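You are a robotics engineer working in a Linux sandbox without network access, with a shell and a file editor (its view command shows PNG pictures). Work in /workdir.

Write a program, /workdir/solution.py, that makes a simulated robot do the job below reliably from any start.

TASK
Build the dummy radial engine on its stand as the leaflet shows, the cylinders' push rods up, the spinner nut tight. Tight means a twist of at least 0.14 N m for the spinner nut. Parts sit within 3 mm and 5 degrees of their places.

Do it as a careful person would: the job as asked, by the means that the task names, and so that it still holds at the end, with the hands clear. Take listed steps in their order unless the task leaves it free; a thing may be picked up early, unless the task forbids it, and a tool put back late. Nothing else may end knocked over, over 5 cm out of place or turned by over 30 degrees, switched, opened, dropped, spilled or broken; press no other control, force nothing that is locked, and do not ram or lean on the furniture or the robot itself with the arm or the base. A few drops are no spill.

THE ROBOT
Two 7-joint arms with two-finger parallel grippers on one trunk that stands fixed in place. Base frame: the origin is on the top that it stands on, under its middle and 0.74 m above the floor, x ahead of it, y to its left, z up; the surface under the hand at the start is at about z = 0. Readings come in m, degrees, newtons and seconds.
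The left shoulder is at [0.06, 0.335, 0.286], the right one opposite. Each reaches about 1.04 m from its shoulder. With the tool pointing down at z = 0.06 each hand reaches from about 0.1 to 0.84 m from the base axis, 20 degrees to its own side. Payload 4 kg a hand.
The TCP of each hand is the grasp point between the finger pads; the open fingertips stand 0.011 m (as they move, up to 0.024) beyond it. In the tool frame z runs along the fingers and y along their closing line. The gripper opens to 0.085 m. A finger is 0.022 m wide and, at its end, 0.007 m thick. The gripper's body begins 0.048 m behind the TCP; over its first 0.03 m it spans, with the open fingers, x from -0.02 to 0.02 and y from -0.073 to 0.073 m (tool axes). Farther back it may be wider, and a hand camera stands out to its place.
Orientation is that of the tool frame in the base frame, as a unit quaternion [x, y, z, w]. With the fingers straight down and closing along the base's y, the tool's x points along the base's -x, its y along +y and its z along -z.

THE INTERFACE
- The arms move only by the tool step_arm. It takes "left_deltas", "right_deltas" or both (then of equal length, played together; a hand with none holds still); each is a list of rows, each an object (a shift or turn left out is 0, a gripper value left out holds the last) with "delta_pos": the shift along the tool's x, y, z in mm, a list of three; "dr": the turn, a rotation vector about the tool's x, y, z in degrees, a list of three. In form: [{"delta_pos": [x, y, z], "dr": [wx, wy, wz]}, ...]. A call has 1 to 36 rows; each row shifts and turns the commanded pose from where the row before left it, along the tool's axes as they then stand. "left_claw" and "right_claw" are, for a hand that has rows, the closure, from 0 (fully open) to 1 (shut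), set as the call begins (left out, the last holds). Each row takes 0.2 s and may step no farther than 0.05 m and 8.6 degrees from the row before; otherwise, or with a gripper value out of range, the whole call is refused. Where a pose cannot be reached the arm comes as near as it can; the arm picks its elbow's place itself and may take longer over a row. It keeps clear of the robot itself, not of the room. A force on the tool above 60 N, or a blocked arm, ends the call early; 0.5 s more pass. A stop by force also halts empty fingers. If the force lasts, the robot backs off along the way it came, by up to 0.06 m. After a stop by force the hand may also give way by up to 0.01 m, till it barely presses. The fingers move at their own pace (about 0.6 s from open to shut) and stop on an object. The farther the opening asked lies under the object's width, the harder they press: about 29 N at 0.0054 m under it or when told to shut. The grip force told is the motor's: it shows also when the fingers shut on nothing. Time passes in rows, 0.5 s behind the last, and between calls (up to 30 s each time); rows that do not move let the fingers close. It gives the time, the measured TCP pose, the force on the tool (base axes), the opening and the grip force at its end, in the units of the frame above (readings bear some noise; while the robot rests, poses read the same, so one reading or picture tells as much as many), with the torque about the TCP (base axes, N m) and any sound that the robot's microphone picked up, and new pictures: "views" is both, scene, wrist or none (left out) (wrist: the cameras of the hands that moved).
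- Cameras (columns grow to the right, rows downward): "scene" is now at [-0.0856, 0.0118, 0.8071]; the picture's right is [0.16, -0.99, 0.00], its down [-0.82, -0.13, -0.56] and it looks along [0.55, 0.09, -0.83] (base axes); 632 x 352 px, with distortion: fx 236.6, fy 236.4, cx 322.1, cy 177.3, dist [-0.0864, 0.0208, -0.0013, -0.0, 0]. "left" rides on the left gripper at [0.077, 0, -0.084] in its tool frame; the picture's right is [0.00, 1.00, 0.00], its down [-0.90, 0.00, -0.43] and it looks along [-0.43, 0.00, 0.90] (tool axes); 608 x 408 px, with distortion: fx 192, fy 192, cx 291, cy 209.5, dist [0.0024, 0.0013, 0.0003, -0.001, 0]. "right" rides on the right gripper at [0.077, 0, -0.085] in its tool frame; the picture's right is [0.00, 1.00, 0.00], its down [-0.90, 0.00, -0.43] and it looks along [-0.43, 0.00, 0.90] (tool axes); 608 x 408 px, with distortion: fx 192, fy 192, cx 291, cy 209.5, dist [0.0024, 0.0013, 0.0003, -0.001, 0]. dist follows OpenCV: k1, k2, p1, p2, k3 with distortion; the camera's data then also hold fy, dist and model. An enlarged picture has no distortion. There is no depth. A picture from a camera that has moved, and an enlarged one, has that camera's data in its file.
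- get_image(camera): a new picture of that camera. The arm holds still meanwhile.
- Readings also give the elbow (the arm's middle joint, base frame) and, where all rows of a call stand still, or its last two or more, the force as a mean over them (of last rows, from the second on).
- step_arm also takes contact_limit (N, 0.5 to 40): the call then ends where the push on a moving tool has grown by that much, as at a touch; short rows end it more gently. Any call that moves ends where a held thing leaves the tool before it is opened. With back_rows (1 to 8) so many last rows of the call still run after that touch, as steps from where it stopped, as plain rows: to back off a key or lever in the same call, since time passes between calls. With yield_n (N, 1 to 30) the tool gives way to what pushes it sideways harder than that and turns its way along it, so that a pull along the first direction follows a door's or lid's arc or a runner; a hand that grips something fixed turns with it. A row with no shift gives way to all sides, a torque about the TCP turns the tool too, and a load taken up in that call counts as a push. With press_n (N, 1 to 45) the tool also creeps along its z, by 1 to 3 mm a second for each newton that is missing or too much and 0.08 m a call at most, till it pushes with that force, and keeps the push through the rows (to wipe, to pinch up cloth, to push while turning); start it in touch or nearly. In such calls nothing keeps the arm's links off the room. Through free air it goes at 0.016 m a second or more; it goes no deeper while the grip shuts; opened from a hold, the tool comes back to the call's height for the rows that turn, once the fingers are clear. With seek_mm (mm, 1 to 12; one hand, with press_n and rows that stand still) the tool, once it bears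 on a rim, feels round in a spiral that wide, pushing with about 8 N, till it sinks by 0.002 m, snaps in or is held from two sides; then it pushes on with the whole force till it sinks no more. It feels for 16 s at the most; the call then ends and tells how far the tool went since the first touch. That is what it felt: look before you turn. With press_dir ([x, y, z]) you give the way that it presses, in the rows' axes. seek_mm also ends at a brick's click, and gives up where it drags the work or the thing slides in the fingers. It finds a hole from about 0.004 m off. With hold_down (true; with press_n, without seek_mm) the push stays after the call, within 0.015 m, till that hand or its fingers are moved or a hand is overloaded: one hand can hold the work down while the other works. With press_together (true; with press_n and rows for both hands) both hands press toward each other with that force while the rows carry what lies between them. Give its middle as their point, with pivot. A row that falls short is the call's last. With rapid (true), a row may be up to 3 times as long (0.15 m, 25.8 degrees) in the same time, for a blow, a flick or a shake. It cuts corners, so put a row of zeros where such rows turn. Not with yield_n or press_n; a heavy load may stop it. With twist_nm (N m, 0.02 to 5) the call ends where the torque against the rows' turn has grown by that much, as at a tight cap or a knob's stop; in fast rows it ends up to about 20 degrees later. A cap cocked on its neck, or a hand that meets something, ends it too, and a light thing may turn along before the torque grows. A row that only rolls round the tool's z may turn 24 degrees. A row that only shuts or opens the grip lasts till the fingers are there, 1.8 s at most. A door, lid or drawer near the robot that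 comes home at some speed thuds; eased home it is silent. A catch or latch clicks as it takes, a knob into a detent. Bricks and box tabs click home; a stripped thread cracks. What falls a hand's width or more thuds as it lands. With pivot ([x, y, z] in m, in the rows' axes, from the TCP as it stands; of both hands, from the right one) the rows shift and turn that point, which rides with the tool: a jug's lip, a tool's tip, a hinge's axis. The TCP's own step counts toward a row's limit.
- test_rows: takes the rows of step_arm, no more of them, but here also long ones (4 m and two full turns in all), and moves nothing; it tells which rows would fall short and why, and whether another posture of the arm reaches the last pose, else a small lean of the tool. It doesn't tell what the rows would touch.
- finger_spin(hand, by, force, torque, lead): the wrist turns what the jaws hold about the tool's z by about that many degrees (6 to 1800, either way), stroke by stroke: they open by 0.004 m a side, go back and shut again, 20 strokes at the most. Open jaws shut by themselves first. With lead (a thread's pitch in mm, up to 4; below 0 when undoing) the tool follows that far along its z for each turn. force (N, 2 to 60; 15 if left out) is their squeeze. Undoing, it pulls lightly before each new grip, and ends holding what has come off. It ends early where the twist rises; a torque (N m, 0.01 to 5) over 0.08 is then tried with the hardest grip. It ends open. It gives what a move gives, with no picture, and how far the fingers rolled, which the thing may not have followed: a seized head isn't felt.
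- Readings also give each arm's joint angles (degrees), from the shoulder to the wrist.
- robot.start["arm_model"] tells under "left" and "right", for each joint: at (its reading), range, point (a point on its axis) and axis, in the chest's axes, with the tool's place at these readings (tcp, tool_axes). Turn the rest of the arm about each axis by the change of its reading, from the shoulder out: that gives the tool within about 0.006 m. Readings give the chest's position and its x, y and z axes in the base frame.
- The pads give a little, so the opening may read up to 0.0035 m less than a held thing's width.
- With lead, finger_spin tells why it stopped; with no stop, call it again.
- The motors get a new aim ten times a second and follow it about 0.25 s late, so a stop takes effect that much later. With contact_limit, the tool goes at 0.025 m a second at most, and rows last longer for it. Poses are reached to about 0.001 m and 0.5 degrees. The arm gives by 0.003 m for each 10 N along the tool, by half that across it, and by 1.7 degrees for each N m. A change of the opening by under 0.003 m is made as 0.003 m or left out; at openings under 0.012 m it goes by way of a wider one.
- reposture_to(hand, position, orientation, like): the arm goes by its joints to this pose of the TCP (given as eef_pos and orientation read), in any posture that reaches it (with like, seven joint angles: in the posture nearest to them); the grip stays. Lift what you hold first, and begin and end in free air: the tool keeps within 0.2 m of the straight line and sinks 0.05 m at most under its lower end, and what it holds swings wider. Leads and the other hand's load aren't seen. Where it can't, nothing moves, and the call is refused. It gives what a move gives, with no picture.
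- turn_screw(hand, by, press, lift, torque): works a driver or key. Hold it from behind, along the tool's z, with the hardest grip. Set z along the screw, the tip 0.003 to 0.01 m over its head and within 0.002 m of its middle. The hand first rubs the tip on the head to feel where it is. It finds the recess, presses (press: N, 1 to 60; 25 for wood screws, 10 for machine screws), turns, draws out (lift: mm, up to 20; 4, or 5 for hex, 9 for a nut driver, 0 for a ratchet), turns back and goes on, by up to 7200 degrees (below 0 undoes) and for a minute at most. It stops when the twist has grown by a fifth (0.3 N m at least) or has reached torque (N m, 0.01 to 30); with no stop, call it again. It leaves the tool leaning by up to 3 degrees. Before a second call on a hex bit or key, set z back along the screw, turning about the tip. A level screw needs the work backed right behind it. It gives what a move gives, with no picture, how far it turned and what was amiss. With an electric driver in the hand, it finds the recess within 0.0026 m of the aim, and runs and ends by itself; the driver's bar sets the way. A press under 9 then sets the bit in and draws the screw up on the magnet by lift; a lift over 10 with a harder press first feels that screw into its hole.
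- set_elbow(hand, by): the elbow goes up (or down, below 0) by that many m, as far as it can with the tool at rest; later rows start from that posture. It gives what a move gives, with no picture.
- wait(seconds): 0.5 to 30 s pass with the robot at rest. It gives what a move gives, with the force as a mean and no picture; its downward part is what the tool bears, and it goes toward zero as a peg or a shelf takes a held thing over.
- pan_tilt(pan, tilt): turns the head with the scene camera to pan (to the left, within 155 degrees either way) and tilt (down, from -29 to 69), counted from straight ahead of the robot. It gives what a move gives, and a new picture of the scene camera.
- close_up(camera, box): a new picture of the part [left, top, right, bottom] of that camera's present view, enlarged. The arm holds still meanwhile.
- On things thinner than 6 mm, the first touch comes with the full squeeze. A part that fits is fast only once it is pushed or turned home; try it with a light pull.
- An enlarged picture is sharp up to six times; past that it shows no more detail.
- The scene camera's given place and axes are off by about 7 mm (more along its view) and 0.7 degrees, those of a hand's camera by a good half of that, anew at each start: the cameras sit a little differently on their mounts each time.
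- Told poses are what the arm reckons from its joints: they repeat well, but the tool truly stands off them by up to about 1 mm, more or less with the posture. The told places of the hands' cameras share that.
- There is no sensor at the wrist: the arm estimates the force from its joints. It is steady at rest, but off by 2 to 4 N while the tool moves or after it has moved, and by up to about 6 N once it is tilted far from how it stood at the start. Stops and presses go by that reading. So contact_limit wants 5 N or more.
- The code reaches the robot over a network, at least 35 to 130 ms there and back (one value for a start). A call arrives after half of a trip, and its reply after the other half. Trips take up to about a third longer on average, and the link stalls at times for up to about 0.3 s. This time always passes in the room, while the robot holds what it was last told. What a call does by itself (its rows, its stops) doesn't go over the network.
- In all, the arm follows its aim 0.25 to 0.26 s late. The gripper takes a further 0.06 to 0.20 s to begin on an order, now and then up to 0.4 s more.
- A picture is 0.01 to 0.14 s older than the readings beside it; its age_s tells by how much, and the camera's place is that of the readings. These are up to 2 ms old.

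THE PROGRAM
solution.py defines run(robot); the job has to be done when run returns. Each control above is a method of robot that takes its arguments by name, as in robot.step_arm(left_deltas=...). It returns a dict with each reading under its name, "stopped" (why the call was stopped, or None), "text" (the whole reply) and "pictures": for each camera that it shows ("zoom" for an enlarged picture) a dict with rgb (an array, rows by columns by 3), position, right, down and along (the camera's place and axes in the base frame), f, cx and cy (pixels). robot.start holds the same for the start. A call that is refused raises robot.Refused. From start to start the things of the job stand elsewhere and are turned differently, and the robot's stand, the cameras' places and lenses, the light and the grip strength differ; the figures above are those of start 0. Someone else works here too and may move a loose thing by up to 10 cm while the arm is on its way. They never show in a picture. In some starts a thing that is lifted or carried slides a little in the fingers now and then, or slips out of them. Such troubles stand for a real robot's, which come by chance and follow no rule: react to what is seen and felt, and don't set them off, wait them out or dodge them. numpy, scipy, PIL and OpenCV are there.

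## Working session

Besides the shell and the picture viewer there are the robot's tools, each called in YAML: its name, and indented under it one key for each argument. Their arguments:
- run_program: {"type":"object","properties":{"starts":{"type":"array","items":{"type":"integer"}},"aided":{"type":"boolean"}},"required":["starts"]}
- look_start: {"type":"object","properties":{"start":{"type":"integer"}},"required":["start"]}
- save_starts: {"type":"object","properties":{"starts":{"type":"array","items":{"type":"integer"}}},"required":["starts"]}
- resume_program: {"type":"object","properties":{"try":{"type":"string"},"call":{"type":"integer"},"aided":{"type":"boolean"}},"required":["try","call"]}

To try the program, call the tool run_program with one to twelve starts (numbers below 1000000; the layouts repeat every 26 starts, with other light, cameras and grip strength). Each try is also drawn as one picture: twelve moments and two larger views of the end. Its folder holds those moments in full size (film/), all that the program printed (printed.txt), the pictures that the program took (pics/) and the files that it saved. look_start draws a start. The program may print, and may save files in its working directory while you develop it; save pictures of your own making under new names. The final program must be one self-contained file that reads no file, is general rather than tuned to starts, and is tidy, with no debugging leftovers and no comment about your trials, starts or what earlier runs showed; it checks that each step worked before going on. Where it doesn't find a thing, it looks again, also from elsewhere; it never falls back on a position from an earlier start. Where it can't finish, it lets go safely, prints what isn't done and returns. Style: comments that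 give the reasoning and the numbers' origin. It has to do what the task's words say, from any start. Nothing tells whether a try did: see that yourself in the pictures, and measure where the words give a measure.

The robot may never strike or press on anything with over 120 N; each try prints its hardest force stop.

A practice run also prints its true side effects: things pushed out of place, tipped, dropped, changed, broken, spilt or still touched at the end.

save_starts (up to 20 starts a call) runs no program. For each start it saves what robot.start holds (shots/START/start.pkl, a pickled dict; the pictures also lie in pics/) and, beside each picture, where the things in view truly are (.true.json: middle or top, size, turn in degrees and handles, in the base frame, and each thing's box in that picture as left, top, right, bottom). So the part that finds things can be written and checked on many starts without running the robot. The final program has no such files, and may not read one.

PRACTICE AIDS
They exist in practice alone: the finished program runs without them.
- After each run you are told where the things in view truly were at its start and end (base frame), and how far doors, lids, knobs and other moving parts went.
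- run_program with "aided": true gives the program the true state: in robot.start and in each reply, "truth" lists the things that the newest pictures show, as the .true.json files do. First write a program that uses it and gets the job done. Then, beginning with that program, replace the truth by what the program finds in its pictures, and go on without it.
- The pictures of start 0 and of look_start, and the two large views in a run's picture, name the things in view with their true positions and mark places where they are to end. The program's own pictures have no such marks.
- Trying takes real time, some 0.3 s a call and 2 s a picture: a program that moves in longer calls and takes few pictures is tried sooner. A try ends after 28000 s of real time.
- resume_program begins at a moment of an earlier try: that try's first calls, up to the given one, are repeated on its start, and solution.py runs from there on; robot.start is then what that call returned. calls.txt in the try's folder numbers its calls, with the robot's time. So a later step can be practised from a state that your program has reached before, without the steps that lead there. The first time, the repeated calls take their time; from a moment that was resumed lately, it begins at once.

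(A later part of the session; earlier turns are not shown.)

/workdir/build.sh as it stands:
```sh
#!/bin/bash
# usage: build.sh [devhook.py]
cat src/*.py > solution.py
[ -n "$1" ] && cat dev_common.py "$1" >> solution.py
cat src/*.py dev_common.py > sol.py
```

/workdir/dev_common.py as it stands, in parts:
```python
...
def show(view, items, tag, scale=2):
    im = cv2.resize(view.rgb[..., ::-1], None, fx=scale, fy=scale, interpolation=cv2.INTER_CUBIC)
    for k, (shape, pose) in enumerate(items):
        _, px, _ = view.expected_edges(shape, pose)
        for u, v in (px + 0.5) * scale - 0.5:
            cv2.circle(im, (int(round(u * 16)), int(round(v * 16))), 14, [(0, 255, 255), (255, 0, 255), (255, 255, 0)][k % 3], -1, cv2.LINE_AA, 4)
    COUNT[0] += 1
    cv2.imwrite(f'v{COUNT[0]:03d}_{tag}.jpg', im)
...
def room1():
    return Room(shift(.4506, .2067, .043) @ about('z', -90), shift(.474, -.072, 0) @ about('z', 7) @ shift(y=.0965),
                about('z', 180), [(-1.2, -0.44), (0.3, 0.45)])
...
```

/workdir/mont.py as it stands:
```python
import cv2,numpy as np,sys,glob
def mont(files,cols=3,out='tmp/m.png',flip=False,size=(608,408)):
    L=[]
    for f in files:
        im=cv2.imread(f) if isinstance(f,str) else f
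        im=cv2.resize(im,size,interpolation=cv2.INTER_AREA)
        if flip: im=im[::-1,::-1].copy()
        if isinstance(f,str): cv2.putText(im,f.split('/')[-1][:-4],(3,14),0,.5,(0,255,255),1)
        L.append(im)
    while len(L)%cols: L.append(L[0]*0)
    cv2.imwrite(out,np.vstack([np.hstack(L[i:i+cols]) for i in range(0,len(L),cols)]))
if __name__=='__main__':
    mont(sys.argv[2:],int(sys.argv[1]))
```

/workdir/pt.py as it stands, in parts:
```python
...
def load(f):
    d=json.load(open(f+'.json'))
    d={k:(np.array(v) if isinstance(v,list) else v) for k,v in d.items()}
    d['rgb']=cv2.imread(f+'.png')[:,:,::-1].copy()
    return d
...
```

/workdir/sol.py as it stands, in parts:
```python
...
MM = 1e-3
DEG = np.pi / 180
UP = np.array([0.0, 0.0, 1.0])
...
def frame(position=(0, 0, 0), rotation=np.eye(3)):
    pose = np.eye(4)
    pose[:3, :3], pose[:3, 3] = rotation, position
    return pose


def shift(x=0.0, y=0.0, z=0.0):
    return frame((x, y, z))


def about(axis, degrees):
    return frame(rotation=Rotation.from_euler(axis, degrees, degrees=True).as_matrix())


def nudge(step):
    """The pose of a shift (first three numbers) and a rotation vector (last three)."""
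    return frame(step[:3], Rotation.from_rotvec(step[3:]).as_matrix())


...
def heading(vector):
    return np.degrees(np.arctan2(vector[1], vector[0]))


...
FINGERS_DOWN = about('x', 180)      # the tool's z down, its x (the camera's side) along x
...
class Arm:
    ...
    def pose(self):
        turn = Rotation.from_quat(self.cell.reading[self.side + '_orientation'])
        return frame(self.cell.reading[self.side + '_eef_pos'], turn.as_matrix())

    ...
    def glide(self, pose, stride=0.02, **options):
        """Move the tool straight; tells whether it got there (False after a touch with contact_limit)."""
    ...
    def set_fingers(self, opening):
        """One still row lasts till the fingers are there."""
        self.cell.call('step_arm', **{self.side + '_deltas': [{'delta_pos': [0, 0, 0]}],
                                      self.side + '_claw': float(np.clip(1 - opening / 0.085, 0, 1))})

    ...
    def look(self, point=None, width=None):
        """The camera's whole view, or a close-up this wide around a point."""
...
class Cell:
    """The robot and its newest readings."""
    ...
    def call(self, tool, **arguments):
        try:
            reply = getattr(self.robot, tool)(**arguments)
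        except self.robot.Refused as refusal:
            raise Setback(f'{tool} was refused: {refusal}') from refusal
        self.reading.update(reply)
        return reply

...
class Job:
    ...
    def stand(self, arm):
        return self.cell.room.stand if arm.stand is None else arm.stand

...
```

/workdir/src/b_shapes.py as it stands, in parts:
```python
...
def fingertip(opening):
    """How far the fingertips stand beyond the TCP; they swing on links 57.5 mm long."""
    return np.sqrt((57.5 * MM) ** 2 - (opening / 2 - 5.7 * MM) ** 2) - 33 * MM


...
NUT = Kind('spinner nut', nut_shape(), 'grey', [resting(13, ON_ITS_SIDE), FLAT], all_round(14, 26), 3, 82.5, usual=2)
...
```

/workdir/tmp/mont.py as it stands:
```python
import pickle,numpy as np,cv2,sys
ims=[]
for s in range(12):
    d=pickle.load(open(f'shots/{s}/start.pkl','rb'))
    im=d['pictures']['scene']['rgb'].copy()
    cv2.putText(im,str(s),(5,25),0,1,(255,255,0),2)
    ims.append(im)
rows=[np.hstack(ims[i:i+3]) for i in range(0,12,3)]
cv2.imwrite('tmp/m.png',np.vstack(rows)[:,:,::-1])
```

View /workdir/tmp/m.png

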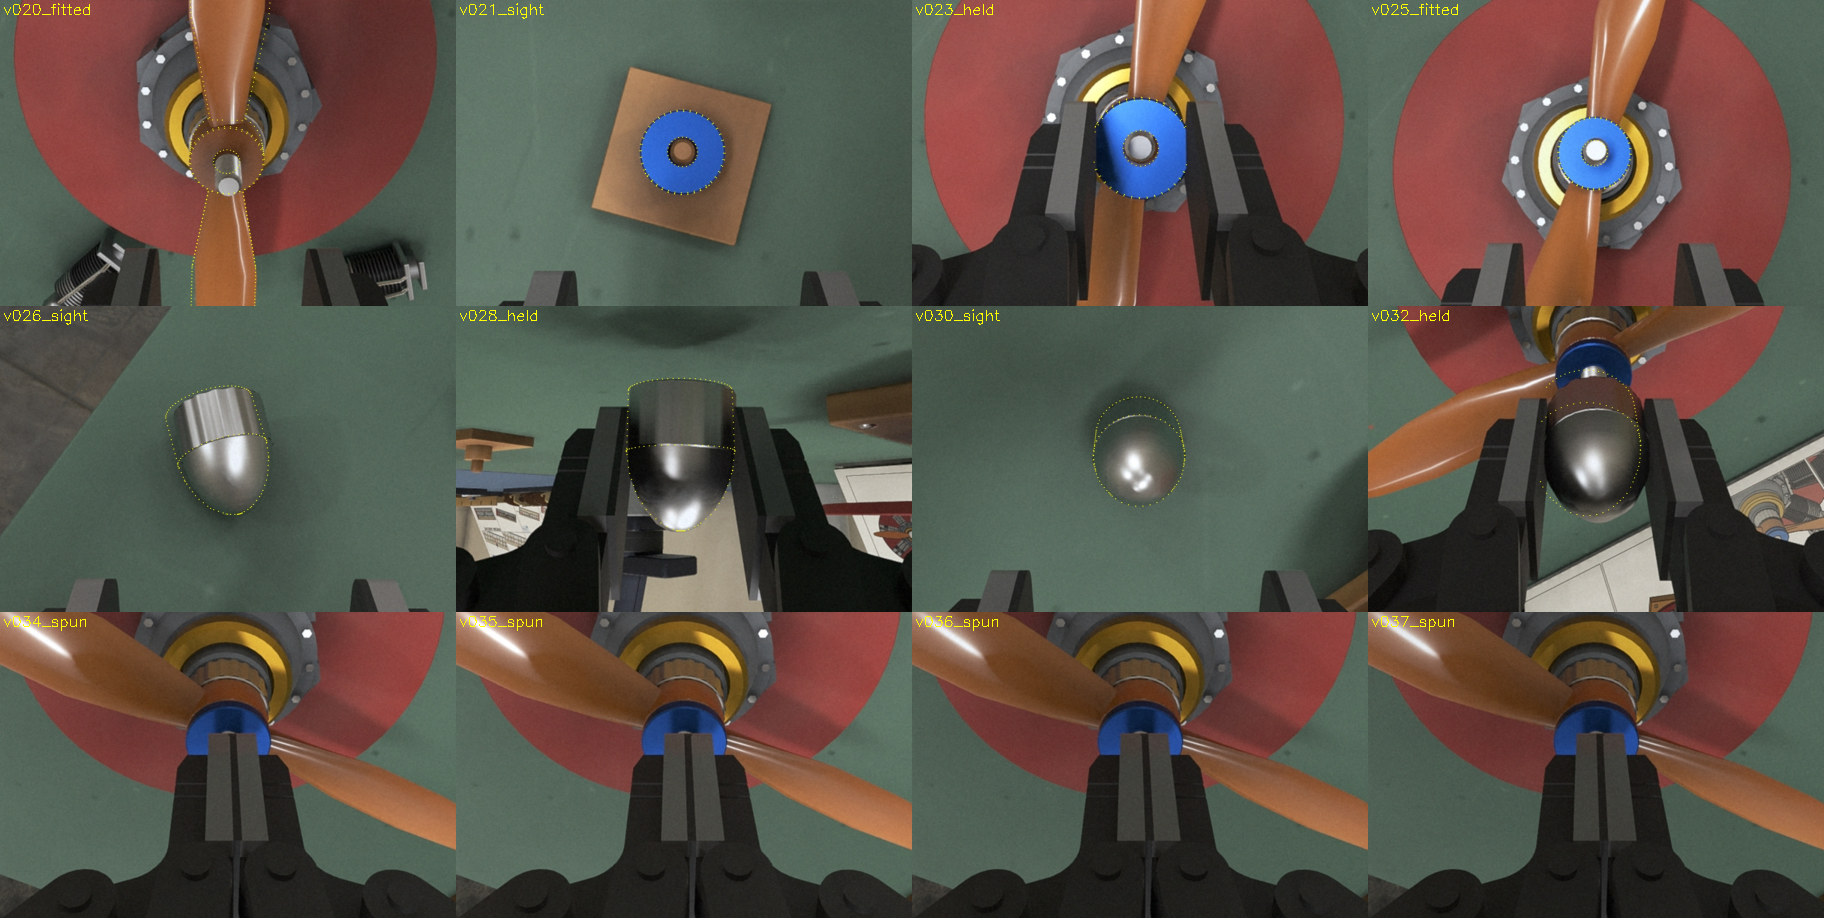

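```bash
cd /workdir; tail -22 runs/012_start1/calls.txt | cut -c1-200; grep -n "finger\|rolled\|stopped" runs/012_start1/printed.txt | tail -3 | cut -c1-200
```

```text
113 204.0 s step_arm
114 205.4 s step_arm
115 207.0 s step_arm
116 210.1 s reposture_to
117 210.2 s close_up
118 211.6 s step_arm
119 213.6 s step_arm
120 214.8 s step_arm
121 216.2 s step_arm
122 218.2 s reposture_to
123 219.3 s step_arm
124 219.4 s close_up
125 220.3 s step_arm
126 221.4 s step_arm
127 245.7 s finger_spin
128 245.8 s close_up
129 247.9 s finger_spin
130 248.0 s close_up
131 250.1 s finger_spin
132 250.2 s close_up
133 252.3 s finger_spin
134 252.4 s close_up
27:seated t=144 z=136.6 off=[[0. 0. 0.] [0. 0. 0.]] F=[-0.4  0.8  0. ] w=24.2 stop=stopped in row 2 (left hand): the force on the tool changed by as much as was asked; the commanded pose now lies on t
41:set down t=203 z=28.3 off=[[0. 0. 0.] [0. 0. 0.]] F=[-0.9 -0.3  2.7] w=26.1 stop=stopped in row 1 (left hand): the force on the tool changed by as much as was asked; the commanded pose now lies on 
46:nut on t=221 z=166.1 off=[[0. 0. 0.] [-0.  0.  0.]] F=[ 0.8 -0.5  1.8] w=26.1 stop=stopped in row 1 (left hand): the force on the tool changed by as much as was asked; the commanded pose now lies o
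```

```bash
cd /workdir; cat >> dev_common.py <<'EOF'
def resumed(robot, k):
    now = robot.start
    class Fake: start = {**pickle.load(open(f'/workdir/shots/{k}/start.pkl', 'rb')), **{a: b for a, b in now.items() if a != 'pictures'}}
    cell = Cell(Fake); cell.robot = robot
    return cell
def extra(r):
    return {k: v for k, v in r.items() if not k.startswith(('left_', 'right_', 'chest', 'head', 'text', 'pictures'))}
def six(a): return nudge(np.array(a) * np.repeat([MM, DEG], 3))
EOF
cat > dev_c.py <<'EOF'
def run(robot):
    cell = resumed(robot, 1); cell.room = room1()
    arm = cell.arms[0]
    arm.offset = np.array([-0.79, 0.31, 1.09]) * MM
    arm.correction = six([-3.26, -3.68, 2.21, -0.41, -0.08, -0.09]); arm.stand = six([450.02, 206.93, 43.53, 0, 0, -89.99])
    view = arm.look(arm.pose[:3, 3] - .012 * UP, .11); arm.aim = view.tool
    home = frame(arm.stand[:3, 3] + (NUT.seat + .003 + fingertip(.026)) * UP) @ about('z', heading(arm.aim[:3, 0])) @ FINGERS_DOWN
    def rep(tag):
        r = cell.reading
        print(tag, f't={r["t"]:.0f}', ((arm.pose - home)[:3, 3] / MM).round(1), 'F', arm.force, 'T', r['left_ft_torque'], 'w', arm.opening, 'q7', r['left_joint angles'][6], (r['stopped'] or '')[:90])
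    rep('start')
    arm.glide(shift(z=.017) @ home); rep('over')
    arm.glide(shift(z=-.002) @ home, contact_limit=6, stride=.002); rep('touch')
    show(arm.look(arm.pose[:3, 3] - .02 * UP, .1), [], 'on')
    arm.glide(shift(z=-.002) @ arm.aim); rep('pressed 2')
    q7 = cell.reading['left_joint angles'][6]
    for k in range(3):
        r = cell.call('step_arm', left_deltas=[{'dr': [0, 0, 10]}] * 5, press_n=5); arm.aim = arm.pose; rep('turn')
    for k in range(6):
        r = cell.call('finger_spin', hand='left', by=720, force=15, torque=0.25, lead=1.25); arm.aim = arm.pose
        rep('spun'); print(extra(r))
        show(arm.look(arm.pose[:3, 3] - .02 * UP, .1), [], 'spun')
        if r['stopped']: break
EOF
./build.sh dev_c.py
```

```text
(no output)
```

resume_program:
  try: "012_start1"
  call: 123

```text
start 1: the program ran to its end; ended at 410 s after 14 calls; force stops 0; side effects: none; picture: runs/013_start1/film.png
truly, at the start (base frame, m): finned cylinder middle [0.883, 0.304, 0.015], turned 37.0 degrees; finned cylinder middle [0.575, 0.292, 0.015], turned -74.0 degrees; finned cylinder middle [0.698, 0.323, 0.015], turned -54.0 degrees; finned cylinder middle [0.77, 0.402, 0.015], turned 164.0 degrees; finned cylinder middle [0.577, 0.134, 0.015], turned -45.0 degrees; finned cylinder middle [0.68, 0.118, 0.015], turned -22.0 degrees; finned cylinder middle [0.822, 0.203, 0.015], turned -54.0 degrees; crankcase cover middle [0.281, 0.233, 0.015], turned -178.0 degrees; ignition ring middle [0.306, 0.113, 0.005], turned -147.0 degrees; drive hub middle [0.117, 0.148, 0.006], turned 49.0 degrees; wooden propeller middle [0.373, 0.386, 0.006], turned 16.0 degrees; propeller washer middle [0.183, 0.305, 0.016], turned 171.0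 degrees; spinner nut middle [0.614, 0.405, 0.013], turned -148.0 degrees; leaflet middle [0.474, -0.072, 0.133], turned -173.0 degrees
truly, at the end (base frame, m): finned cylinder middle [0.883, 0.304, 0.015], turned 37.0 degrees; finned cylinder middle [0.575, 0.292, 0.015], turned -74.0 degrees; finned cylinder middle [0.698, 0.323, 0.015], turned -54.0 degrees; finned cylinder middle [0.77, 0.402, 0.015], turned 164.0 degrees; finned cylinder middle [0.577, 0.134, 0.015], turned -45.0 degrees; finned cylinder middle [0.68, 0.118, 0.015], turned -22.0 degrees; finned cylinder middle [0.822, 0.203, 0.015], turned -54.0 degrees; crankcase cover middle [0.45, 0.207, 0.083], turned 180.0 degrees; ignition ring middle [0.451, 0.207, 0.087], turned -150.0 degrees; drive hub middle [0.45, 0.207, 0.104], turned 52.0 degrees; wooden propeller middle [0.45, 0.207, 0.116], turned 1.0 degrees; propeller washer middle [0.45, 0.207, 0.124], turned 171.0 degrees; spinner nut middle [0.45, 0.207, 0.143], turned 62.0 degrees; leaflet middle [0.474, -0.072, 0.133], turned -173.0 degrees; washer peg middle [0.181, 0.304, 0.011], turned 171.0 degrees
start t=219 [-0.2 -0.1 21.8] F [0.8 0.2 0.4] T [0.14, 0.02, 0.03] w 0.0261 q7 -101.2 
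over t=220 [-0.1  0.5 16.6] F [ 1.1 -0.1  0.5] T [0.06, 0.16, 0.02] w 0.0261 q7 -101.6 
touch t=222 [-0.3 -0.1  8.4] F [0.6 0.2 2.6] T [0.05, 0.17, 0.02] w 0.0261 q7 -102.0 stopped in row 7 (left hand): the force on the tool changed by as much as was asked; the c
pressed 2 t=223 [-0.3 -0.1  8.4] F [-2.4  0.1  7.1] T [0.04, 0.21, 0.03] w 0.0261 q7 -102.0 
turn t=225 [-0.6  0.2  8.2] F [-3.6 -0.5  3.9] T [0.09, -0.04, 0.1] w 0.0261 q7 -59.6 
turn t=227 [-0.4  0.6  8. ] F [-3.  -0.2  6.2] T [0.2, 0.13, 0.0] w 0.0261 q7 -17.7 
turn t=229 [-0.1  0.7  7.8] F [-1.2  1.4  4.6] T [0.04, 0.33, 0.08] w 0.0261 q7 25.1 
spun t=288 [-0.2  0.6  5.8] F [ 0.1 -0.3  0.2] T [0.12, 0.06, -0.03] w 0.0386 q7 48.4 
{'stopped': None, 't': 287.6, 'fingers rolled': 720.0, 'strokes': 6}
spun t=346 [-0.3  0.5  4.1] F [-0.4 -0.4  0.4] T [0.19, 0.05, -0.02] w 0.0386 q7 55.0 
{'stopped': None, 't': 346.2, 'fingers rolled': 720.0, 'strokes': 6}
spun t=409 [-0.2  0.6  3.2] F [-1.   1.6 -0.9] T [-0.09, -0.14, -0.05] w 0.0386 q7 60.7 the twist at the wrist rose to the torque asked for
{'stopped': 'the twist at the wrist rose to the torque asked for', 't': 409.4, 'fingers rolled': 581.0, 'strokes': 7}
```

```bash
cd /workdir; python3 -c "
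from mont import mont; import glob
f=sorted(glob.glob('runs/013_start1/v*.jpg'))
mont(f,4,size=(456,306))"; ls runs/013_start1/film
```

```text
00_0s.png
01_25s.png
02_45s.png
03_65s.png
04_84s.png
05_102s.png
06_116s.png
07_140s.png
08_164s.png
09_212s.png
10_288s.png
11_410s.png
```

View /workdir/tmp/m.png

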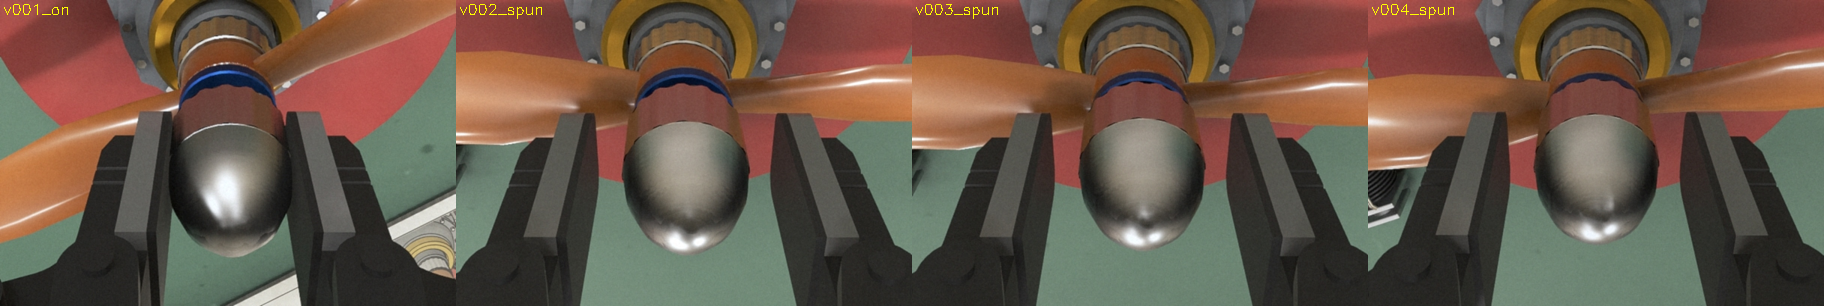

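```bash
cd /workdir
python3 - <<'EOF'
s=open('dev_c.py').read()
s=s[:s.index("    for k in range(6):")]
s+='''    r = cell.call('finger_spin', hand='left', by=1800, force=15, torque=0.25, lead=1.25); arm.aim = arm.pose; rep('spun'); print(extra(r))
    r = cell.call('finger_spin', hand='left', by=720, force=15, torque=0.25, lead=1.25); arm.aim = arm.pose; rep('spun'); print(extra(r))
    r = cell.call('finger_spin', hand='left', by=120, force=15, torque=0.25, lead=1.25); arm.aim = arm.pose; rep('spun'); print(extra(r))
    arm.glide(arm.aim @ about('z', -60)); rep('back')
    arm.set_fingers(0); rep('shut')
    for k in range(22):
        r = cell.call('step_arm', left_deltas=[{'dr': [0, 0, 2 if k < 8 else 5]}, {}, {}, {}])
        print(k, round(heading(arm.pose[:3, 0]), 1), r['left_ft_torque'][2], {a: b for a, b in extra(r).items() if a != 't' and b}, end='; ')
'''
open('dev_c.py','w').write(s)
EOF
./build.sh dev_c.py
```

```text
(no output)
```

resume_program:
  try: "012_start1"
  call: 123

```text
start 1: the program ran to its end; ended at 400 s after 35 calls; force stops 0; side effects: radial nut is still touched; picture: runs/014_start1/film.png
truly, at the start (base frame, m): finned cylinder middle [0.883, 0.304, 0.015], turned 37.0 degrees; finned cylinder middle [0.575, 0.292, 0.015], turned -74.0 degrees; finned cylinder middle [0.698, 0.323, 0.015], turned -54.0 degrees; finned cylinder middle [0.77, 0.402, 0.015], turned 164.0 degrees; finned cylinder middle [0.577, 0.134, 0.015], turned -45.0 degrees; finned cylinder middle [0.68, 0.118, 0.015], turned -22.0 degrees; finned cylinder middle [0.822, 0.203, 0.015], turned -54.0 degrees; crankcase cover middle [0.281, 0.233, 0.015], turned -178.0 degrees; ignition ring middle [0.306, 0.113, 0.005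], turned -147.0 degrees; drive hub middle [0.117, 0.148, 0.006], turned 49.0 degrees; wooden propeller middle [0.373, 0.386, 0.006], turned 16.0 degrees; propeller washer middle [0.183, 0.305, 0.016], turned 171.0 degrees; spinner nut middle [0.614, 0.405, 0.013], turned -148.0 degrees; leaflet middle [0.474, -0.072, 0.133], turned -173.0 degrees
truly, at the end (base frame, m): finned cylinder middle [0.575, 0.292, 0.015], turned -74.0 degrees; finned cylinder middle [0.577, 0.134, 0.015], turned -45.0 degrees; finned cylinder middle [0.68, 0.118, 0.015], turned -22.0 degrees; finned cylinder middle [0.822, 0.203, 0.015], turned -54.0 degrees; crankcase cover middle [0.45, 0.207, 0.083], turned 180.0 degrees; ignition ring middle [0.451, 0.207, 0.087], turned -150.0 degrees; drive hub middle [0.45, 0.207, 0.104], turned 52.0 degrees; wooden propeller middle [0.45, 0.207, 0.116], turned 1.0 degrees; propeller washer middle [0.45, 0.207, 0.124], turned 171.0 degrees; spinner nut middle [0.45, 0.207, 0.144], turned -84.0 degrees; leaflet middle [0.474, -0.072, 0.133], turned -173.0 degrees; washer peg middle [0.181, 0.304, 0.011], turned 171.0 degrees
  0.5  8. ] F [-0.7  0.5  3. ] T [0.14, 0.17, 0.14] w 0.0261 q7 24.8 
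spun t=290 [-0.1  0.3  5.8] F [1.1 0.  0.6] T [0.06, 0.13, 0.07] w 0.0386 q7 174.9 
{'stopped': None, 't': 290.4, 'fingers rolled': 870.0, 'strokes': 6}
spun t=349 [ 0.1 -0.3  3.7] F [0.2 0.2 1.1] T [0.12, 0.03, 0.02] w 0.0386 q7 175.2 
{'stopped': None, 't': 348.9, 'fingers rolled': 720.0, 'strokes': 5}
spun t=365 [-0.3  0.5  3.3] F [-1.  -0.4 -1. ] T [0.21, -0.22, 0.2] w 0.0394 q7 175.9 
{'stopped': None, 't': 365.2, 'fingers rolled': 120.0, 'strokes': 2}
back t=368 [-0.5  0.3  3.5] F [-1.  -0.4 -0.1] T [0.21, -0.15, 0.1] w 0.0394 q7 124.2 
shut t=369 [0.4 0.2 3.7] F [ 0.1 -0.6 -0.3] T [-0.04, -0.06, -0.03] w 0.0261 q7 124.3 
0 178.3 -0.15 {"left joints allow a turn about the tool's z of": [80.0, -360.0]}; 1 176.3 -0.11 {"left joints allow a turn about the tool's z of": [70.0, -360.0]}; 2 174.3 0.09 {"left joints allow a turn about the tool's z of": [70.0, -360.0]}; 3 172.4 0.05 {"left joints allow a turn about the tool's z of": [70.0, -360.0]}; 4 170.2 -0.01 {"left joints allow a turn about the tool's z of": [70.0, -360.0]}; 5 168.2 0.02 {"left joints allow a turn about the tool's z of": [70.0, -360.0]}; 6 166.2 0.19 {"left joints allow a turn about the tool's z of": [60.0, -360.0]}; 7 164.3 0.03 {"left joints allow a turn about the tool's z of": [60.0, -360.0]}; 8 159.3 -0.06 {"left joints allow a turn about the tool's z of": [60.0, -360.0]}; 9 154.1 0.13 {"left joints allow a turn about the tool's z of": [50.0, -360.0]}; 10 149.3 0.08 {"left joints allow a turn about the tool's z of": [50.0, -360.0]}; 11 144.4 0.14 {"left joints allow a turn about the tool's z of": [40.0, -360.0]}; 12 139.1 0.09 {"left joints allow a turn about the tool's z of": [40.0, -360.0]}; 13 134.4 -0.05 {"left joints allow a turn about the tool's z of": [30.0, -360.0]}; 14 129.2 0.18 {"left joints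 allow a turn about the tool's z of": [30.0, -360.0]}; 15 124.1 0.0 {"left joints allow a turn about the tool's z of": [20.0, -360.0]}; 16 118.9 -0.07 {"left joints allow a turn about the tool's z of": [20.0, -360.0]}; 17 114.5 0.1 {"left joints allow a turn about the tool's z of": [10.0, -360.0]}; 18 109.1 -0.11 {"left joints allow a turn about the tool's z of": [10.0, -360.0]}; 19 104.4 0.07 {"left joints allow a turn about the tool's z of": [0.0, -360.0]}; 20 99.3 0.01 {"left joints allow a turn about the tool's z of": [0.0, -360.0]}; 21 94.5 0.09 {"left joints allow a turn about the tool's z of": [0.0, -360.0]};
```

```bash
cd /workdir; python3 - <<'EOF'
s=open('dev_c.py').read()
s=s[:s.index("    r = cell.call('finger_spin', hand='left', by=1800")]
s+='''    def spin(by, torque):
        r = cell.call('finger_spin', hand='left', by=by, force=15, torque=torque, lead=1.25); arm.aim = arm.pose
        print(torque, round(arm.pose[2, 3] - home[2, 3], 4), {a: b for a, b in extra(r).items() if 'allow' not in a}); return r
    for k in range(6):
        if spin(1080, .25)['stopped']: break
    for torque in (.25, .25, .35, .5, .7, 1, 1.5):
        r = spin(120, torque)
    print(r['text'][-400:])
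'''
open('dev_c.py','w').write(s)
EOF
./build.sh dev_c.py
```

```text
(no output)
```

resume_program:
  try: "012_start1"
  call: 123

```text
start 1: the program ran to its end; ended at 518 s after 18 calls; force stops 0; side effects: none; picture: runs/015_start1/film.png
truly, at the start (base frame, m): finned cylinder middle [0.883, 0.304, 0.015], turned 37.0 degrees; finned cylinder middle [0.575, 0.292, 0.015], turned -74.0 degrees; finned cylinder middle [0.698, 0.323, 0.015], turned -54.0 degrees; finned cylinder middle [0.77, 0.402, 0.015], turned 164.0 degrees; finned cylinder middle [0.577, 0.134, 0.015], turned -45.0 degrees; finned cylinder middle [0.68, 0.118, 0.015], turned -22.0 degrees; finned cylinder middle [0.822, 0.203, 0.015], turned -54.0 degrees; crankcase cover middle [0.281, 0.233, 0.015], turned -178.0 degrees; ignition ring middle [0.306, 0.113, 0.005], turned -147.0 degrees; drive hub middle [0.117, 0.148, 0.006], turned 49.0 degrees; wooden propeller middle [0.373, 0.386, 0.006], turned 16.0 degrees; propeller washer middle [0.183, 0.305, 0.016], turned 171.0 degrees; spinner nut middle [0.614, 0.405, 0.013], turned -148.0 degrees; leaflet middle [0.474, -0.072, 0.133], turned -173.0 degrees
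truly, at the end (base frame, m): finned cylinder middle [0.575, 0.292, 0.015], turned -74.0 degrees; finned cylinder middle [0.77, 0.402, 0.015], turned 164.0 degrees; finned cylinder middle [0.577, 0.134, 0.015], turned -45.0 degrees; finned cylinder middle [0.68, 0.118, 0.015], turned -22.0 degrees; finned cylinder middle [0.822, 0.203, 0.015], turned -54.0 degrees; crankcase cover middle [0.45, 0.207, 0.083], turned 180.0 degrees; ignition ring middle [0.451, 0.207, 0.087], turned -150.0 degrees; drive hub middle [0.45, 0.207, 0.104], turned 52.0 degrees; wooden propeller middle [0.45, 0.207, 0.116], turned 1.0 degrees; propeller washer middle [0.45, 0.207, 0.124], turned 171.0 degrees; spinner nut middle [0.45, 0.207, 0.143], turned 60.0 degrees; leaflet middle [0.474, -0.072, 0.133], turned -173.0 degrees; washer peg middle [0.181, 0.304, 0.011], turned 171.0 degrees
start t=219 [-0.2 -0.1 21.8] F [0.8 0.2 0.4] T [0.14, 0.02, 0.03] w 0.0261 q7 -101.2 
over t=220 [ 0.5  0.6 17.1] F [1.2 0.1 0.9] T [0.04, 0.16, 0.07] w 0.0261 q7 -101.4 
touch t=222 [-0.3 -0.1  8.4] F [ 1.1 -0.3  2.2] T [0.04, 0.33, 0.03] w 0.0261 q7 -102.0 stopped in row 7 (left hand): the force on the tool changed by as much as was asked; the c
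pressed 2 t=223 [-0.2 -0.1  8.4] F [-1.9 -0.4  6.9] T [0.04, 0.34, 0.04] w 0.0261 q7 -102.0 
turn t=225 [-0.4  0.2  8.2] F [-3.2 -0.7  4.2] T [0.12, 0.03, 0.06] w 0.0261 q7 -59.7 
turn t=227 [-0.4  0.4  8.1] F [-2.5 -0.8  3.6] T [0.16, 0.1, 0.2] w 0.0261 q7 -17.6 
turn t=229 [-0.   0.5  8. ] F [-0.6  0.6  3. ] T [0.11, 0.17, 0.12] w 0.0261 q7 24.9 
0.25 0.0044 {'stopped': None, 't': 290.4, 'fingers rolled': 870.0, 'strokes': 6}
0.25 0.0016 {'stopped': None, 't': 362.5, 'fingers rolled': 900.0, 'strokes': 6}
0.25 0.0015 {'stopped': 'the twist at the wrist rose to the torque asked for', 't': 408.6, 'fingers rolled': 244.0, 'strokes': 5}
0.25 0.0016 {'stopped': 'the twist at the wrist rose to the torque asked for', 't': 419.7, 'fingers rolled': 2.0, 'strokes': 2}
0.25 0.0014 {'stopped': 'the twist at the wrist rose to the torque asked for', 't': 431.1, 'fingers rolled': 0.0, 'strokes': 2}
0.35 0.0012 {'stopped': 'the twist at the wrist rose to the torque asked for', 't': 442.3, 'fingers rolled': 1.0, 'strokes': 2}
0.5 0.0007 {'stopped': None, 't': 451.6, 'fingers rolled': 120.0, 'strokes': 2}
0.7 0.001 {'stopped': None, 't': 474.4, 'fingers rolled': 120.0, 'strokes': 2}
1 0.0016 {'stopped': None, 't': 496.1, 'fingers rolled': 120.0, 'strokes': 2}
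1.5 0.0018 {'stopped': None, 't': 517.8, 'fingers rolled': 120.0, 'strokes': 2}
, -3.1]
right_mean force: [-2.56, -1.38, -3.08]
right_ft_torque: [0.03, -0.46, 0.16]
right_gripper_width: 0.085
right_gripper_force: 0.1
right_joint angles: [10.4, -0.3, 10.2, 90.3, 1.1, 20.1, 134.1]
right_elbow: [0.06, -0.3361, 0.707]
chest position: [-0.0002, 0.0, 0.2857]
chest axes: [[1.0, 0.0, 0.0], [0.0, 1.0, 0.0], [0.0, 0.0, 1.0]]
head pan, tilt: [26.7, 56.6]
fingers rolled: 120.0
strokes: 2
```

```bash
cd /workdir; tail -n +8 runs/015_start1/printed.txt | cut -c1-260 | head -8
```

```text
0.25 0.0044 {'stopped': None, 't': 290.4, 'fingers rolled': 870.0, 'strokes': 6}
0.25 0.0016 {'stopped': None, 't': 362.5, 'fingers rolled': 900.0, 'strokes': 6}
0.25 0.0015 {'stopped': 'the twist at the wrist rose to the torque asked for', 't': 408.6, 'fingers rolled': 244.0, 'strokes': 5}
0.25 0.0016 {'stopped': 'the twist at the wrist rose to the torque asked for', 't': 419.7, 'fingers rolled': 2.0, 'strokes': 2}
0.25 0.0014 {'stopped': 'the twist at the wrist rose to the torque asked for', 't': 431.1, 'fingers rolled': 0.0, 'strokes': 2}
0.35 0.0012 {'stopped': 'the twist at the wrist rose to the torque asked for', 't': 442.3, 'fingers rolled': 1.0, 'strokes': 2}
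0.5 0.0007 {'stopped': None, 't': 451.6, 'fingers rolled': 120.0, 'strokes': 2}
0.7 0.001 {'stopped': None, 't': 474.4, 'fingers rolled': 120.0, 'strokes': 2}
```

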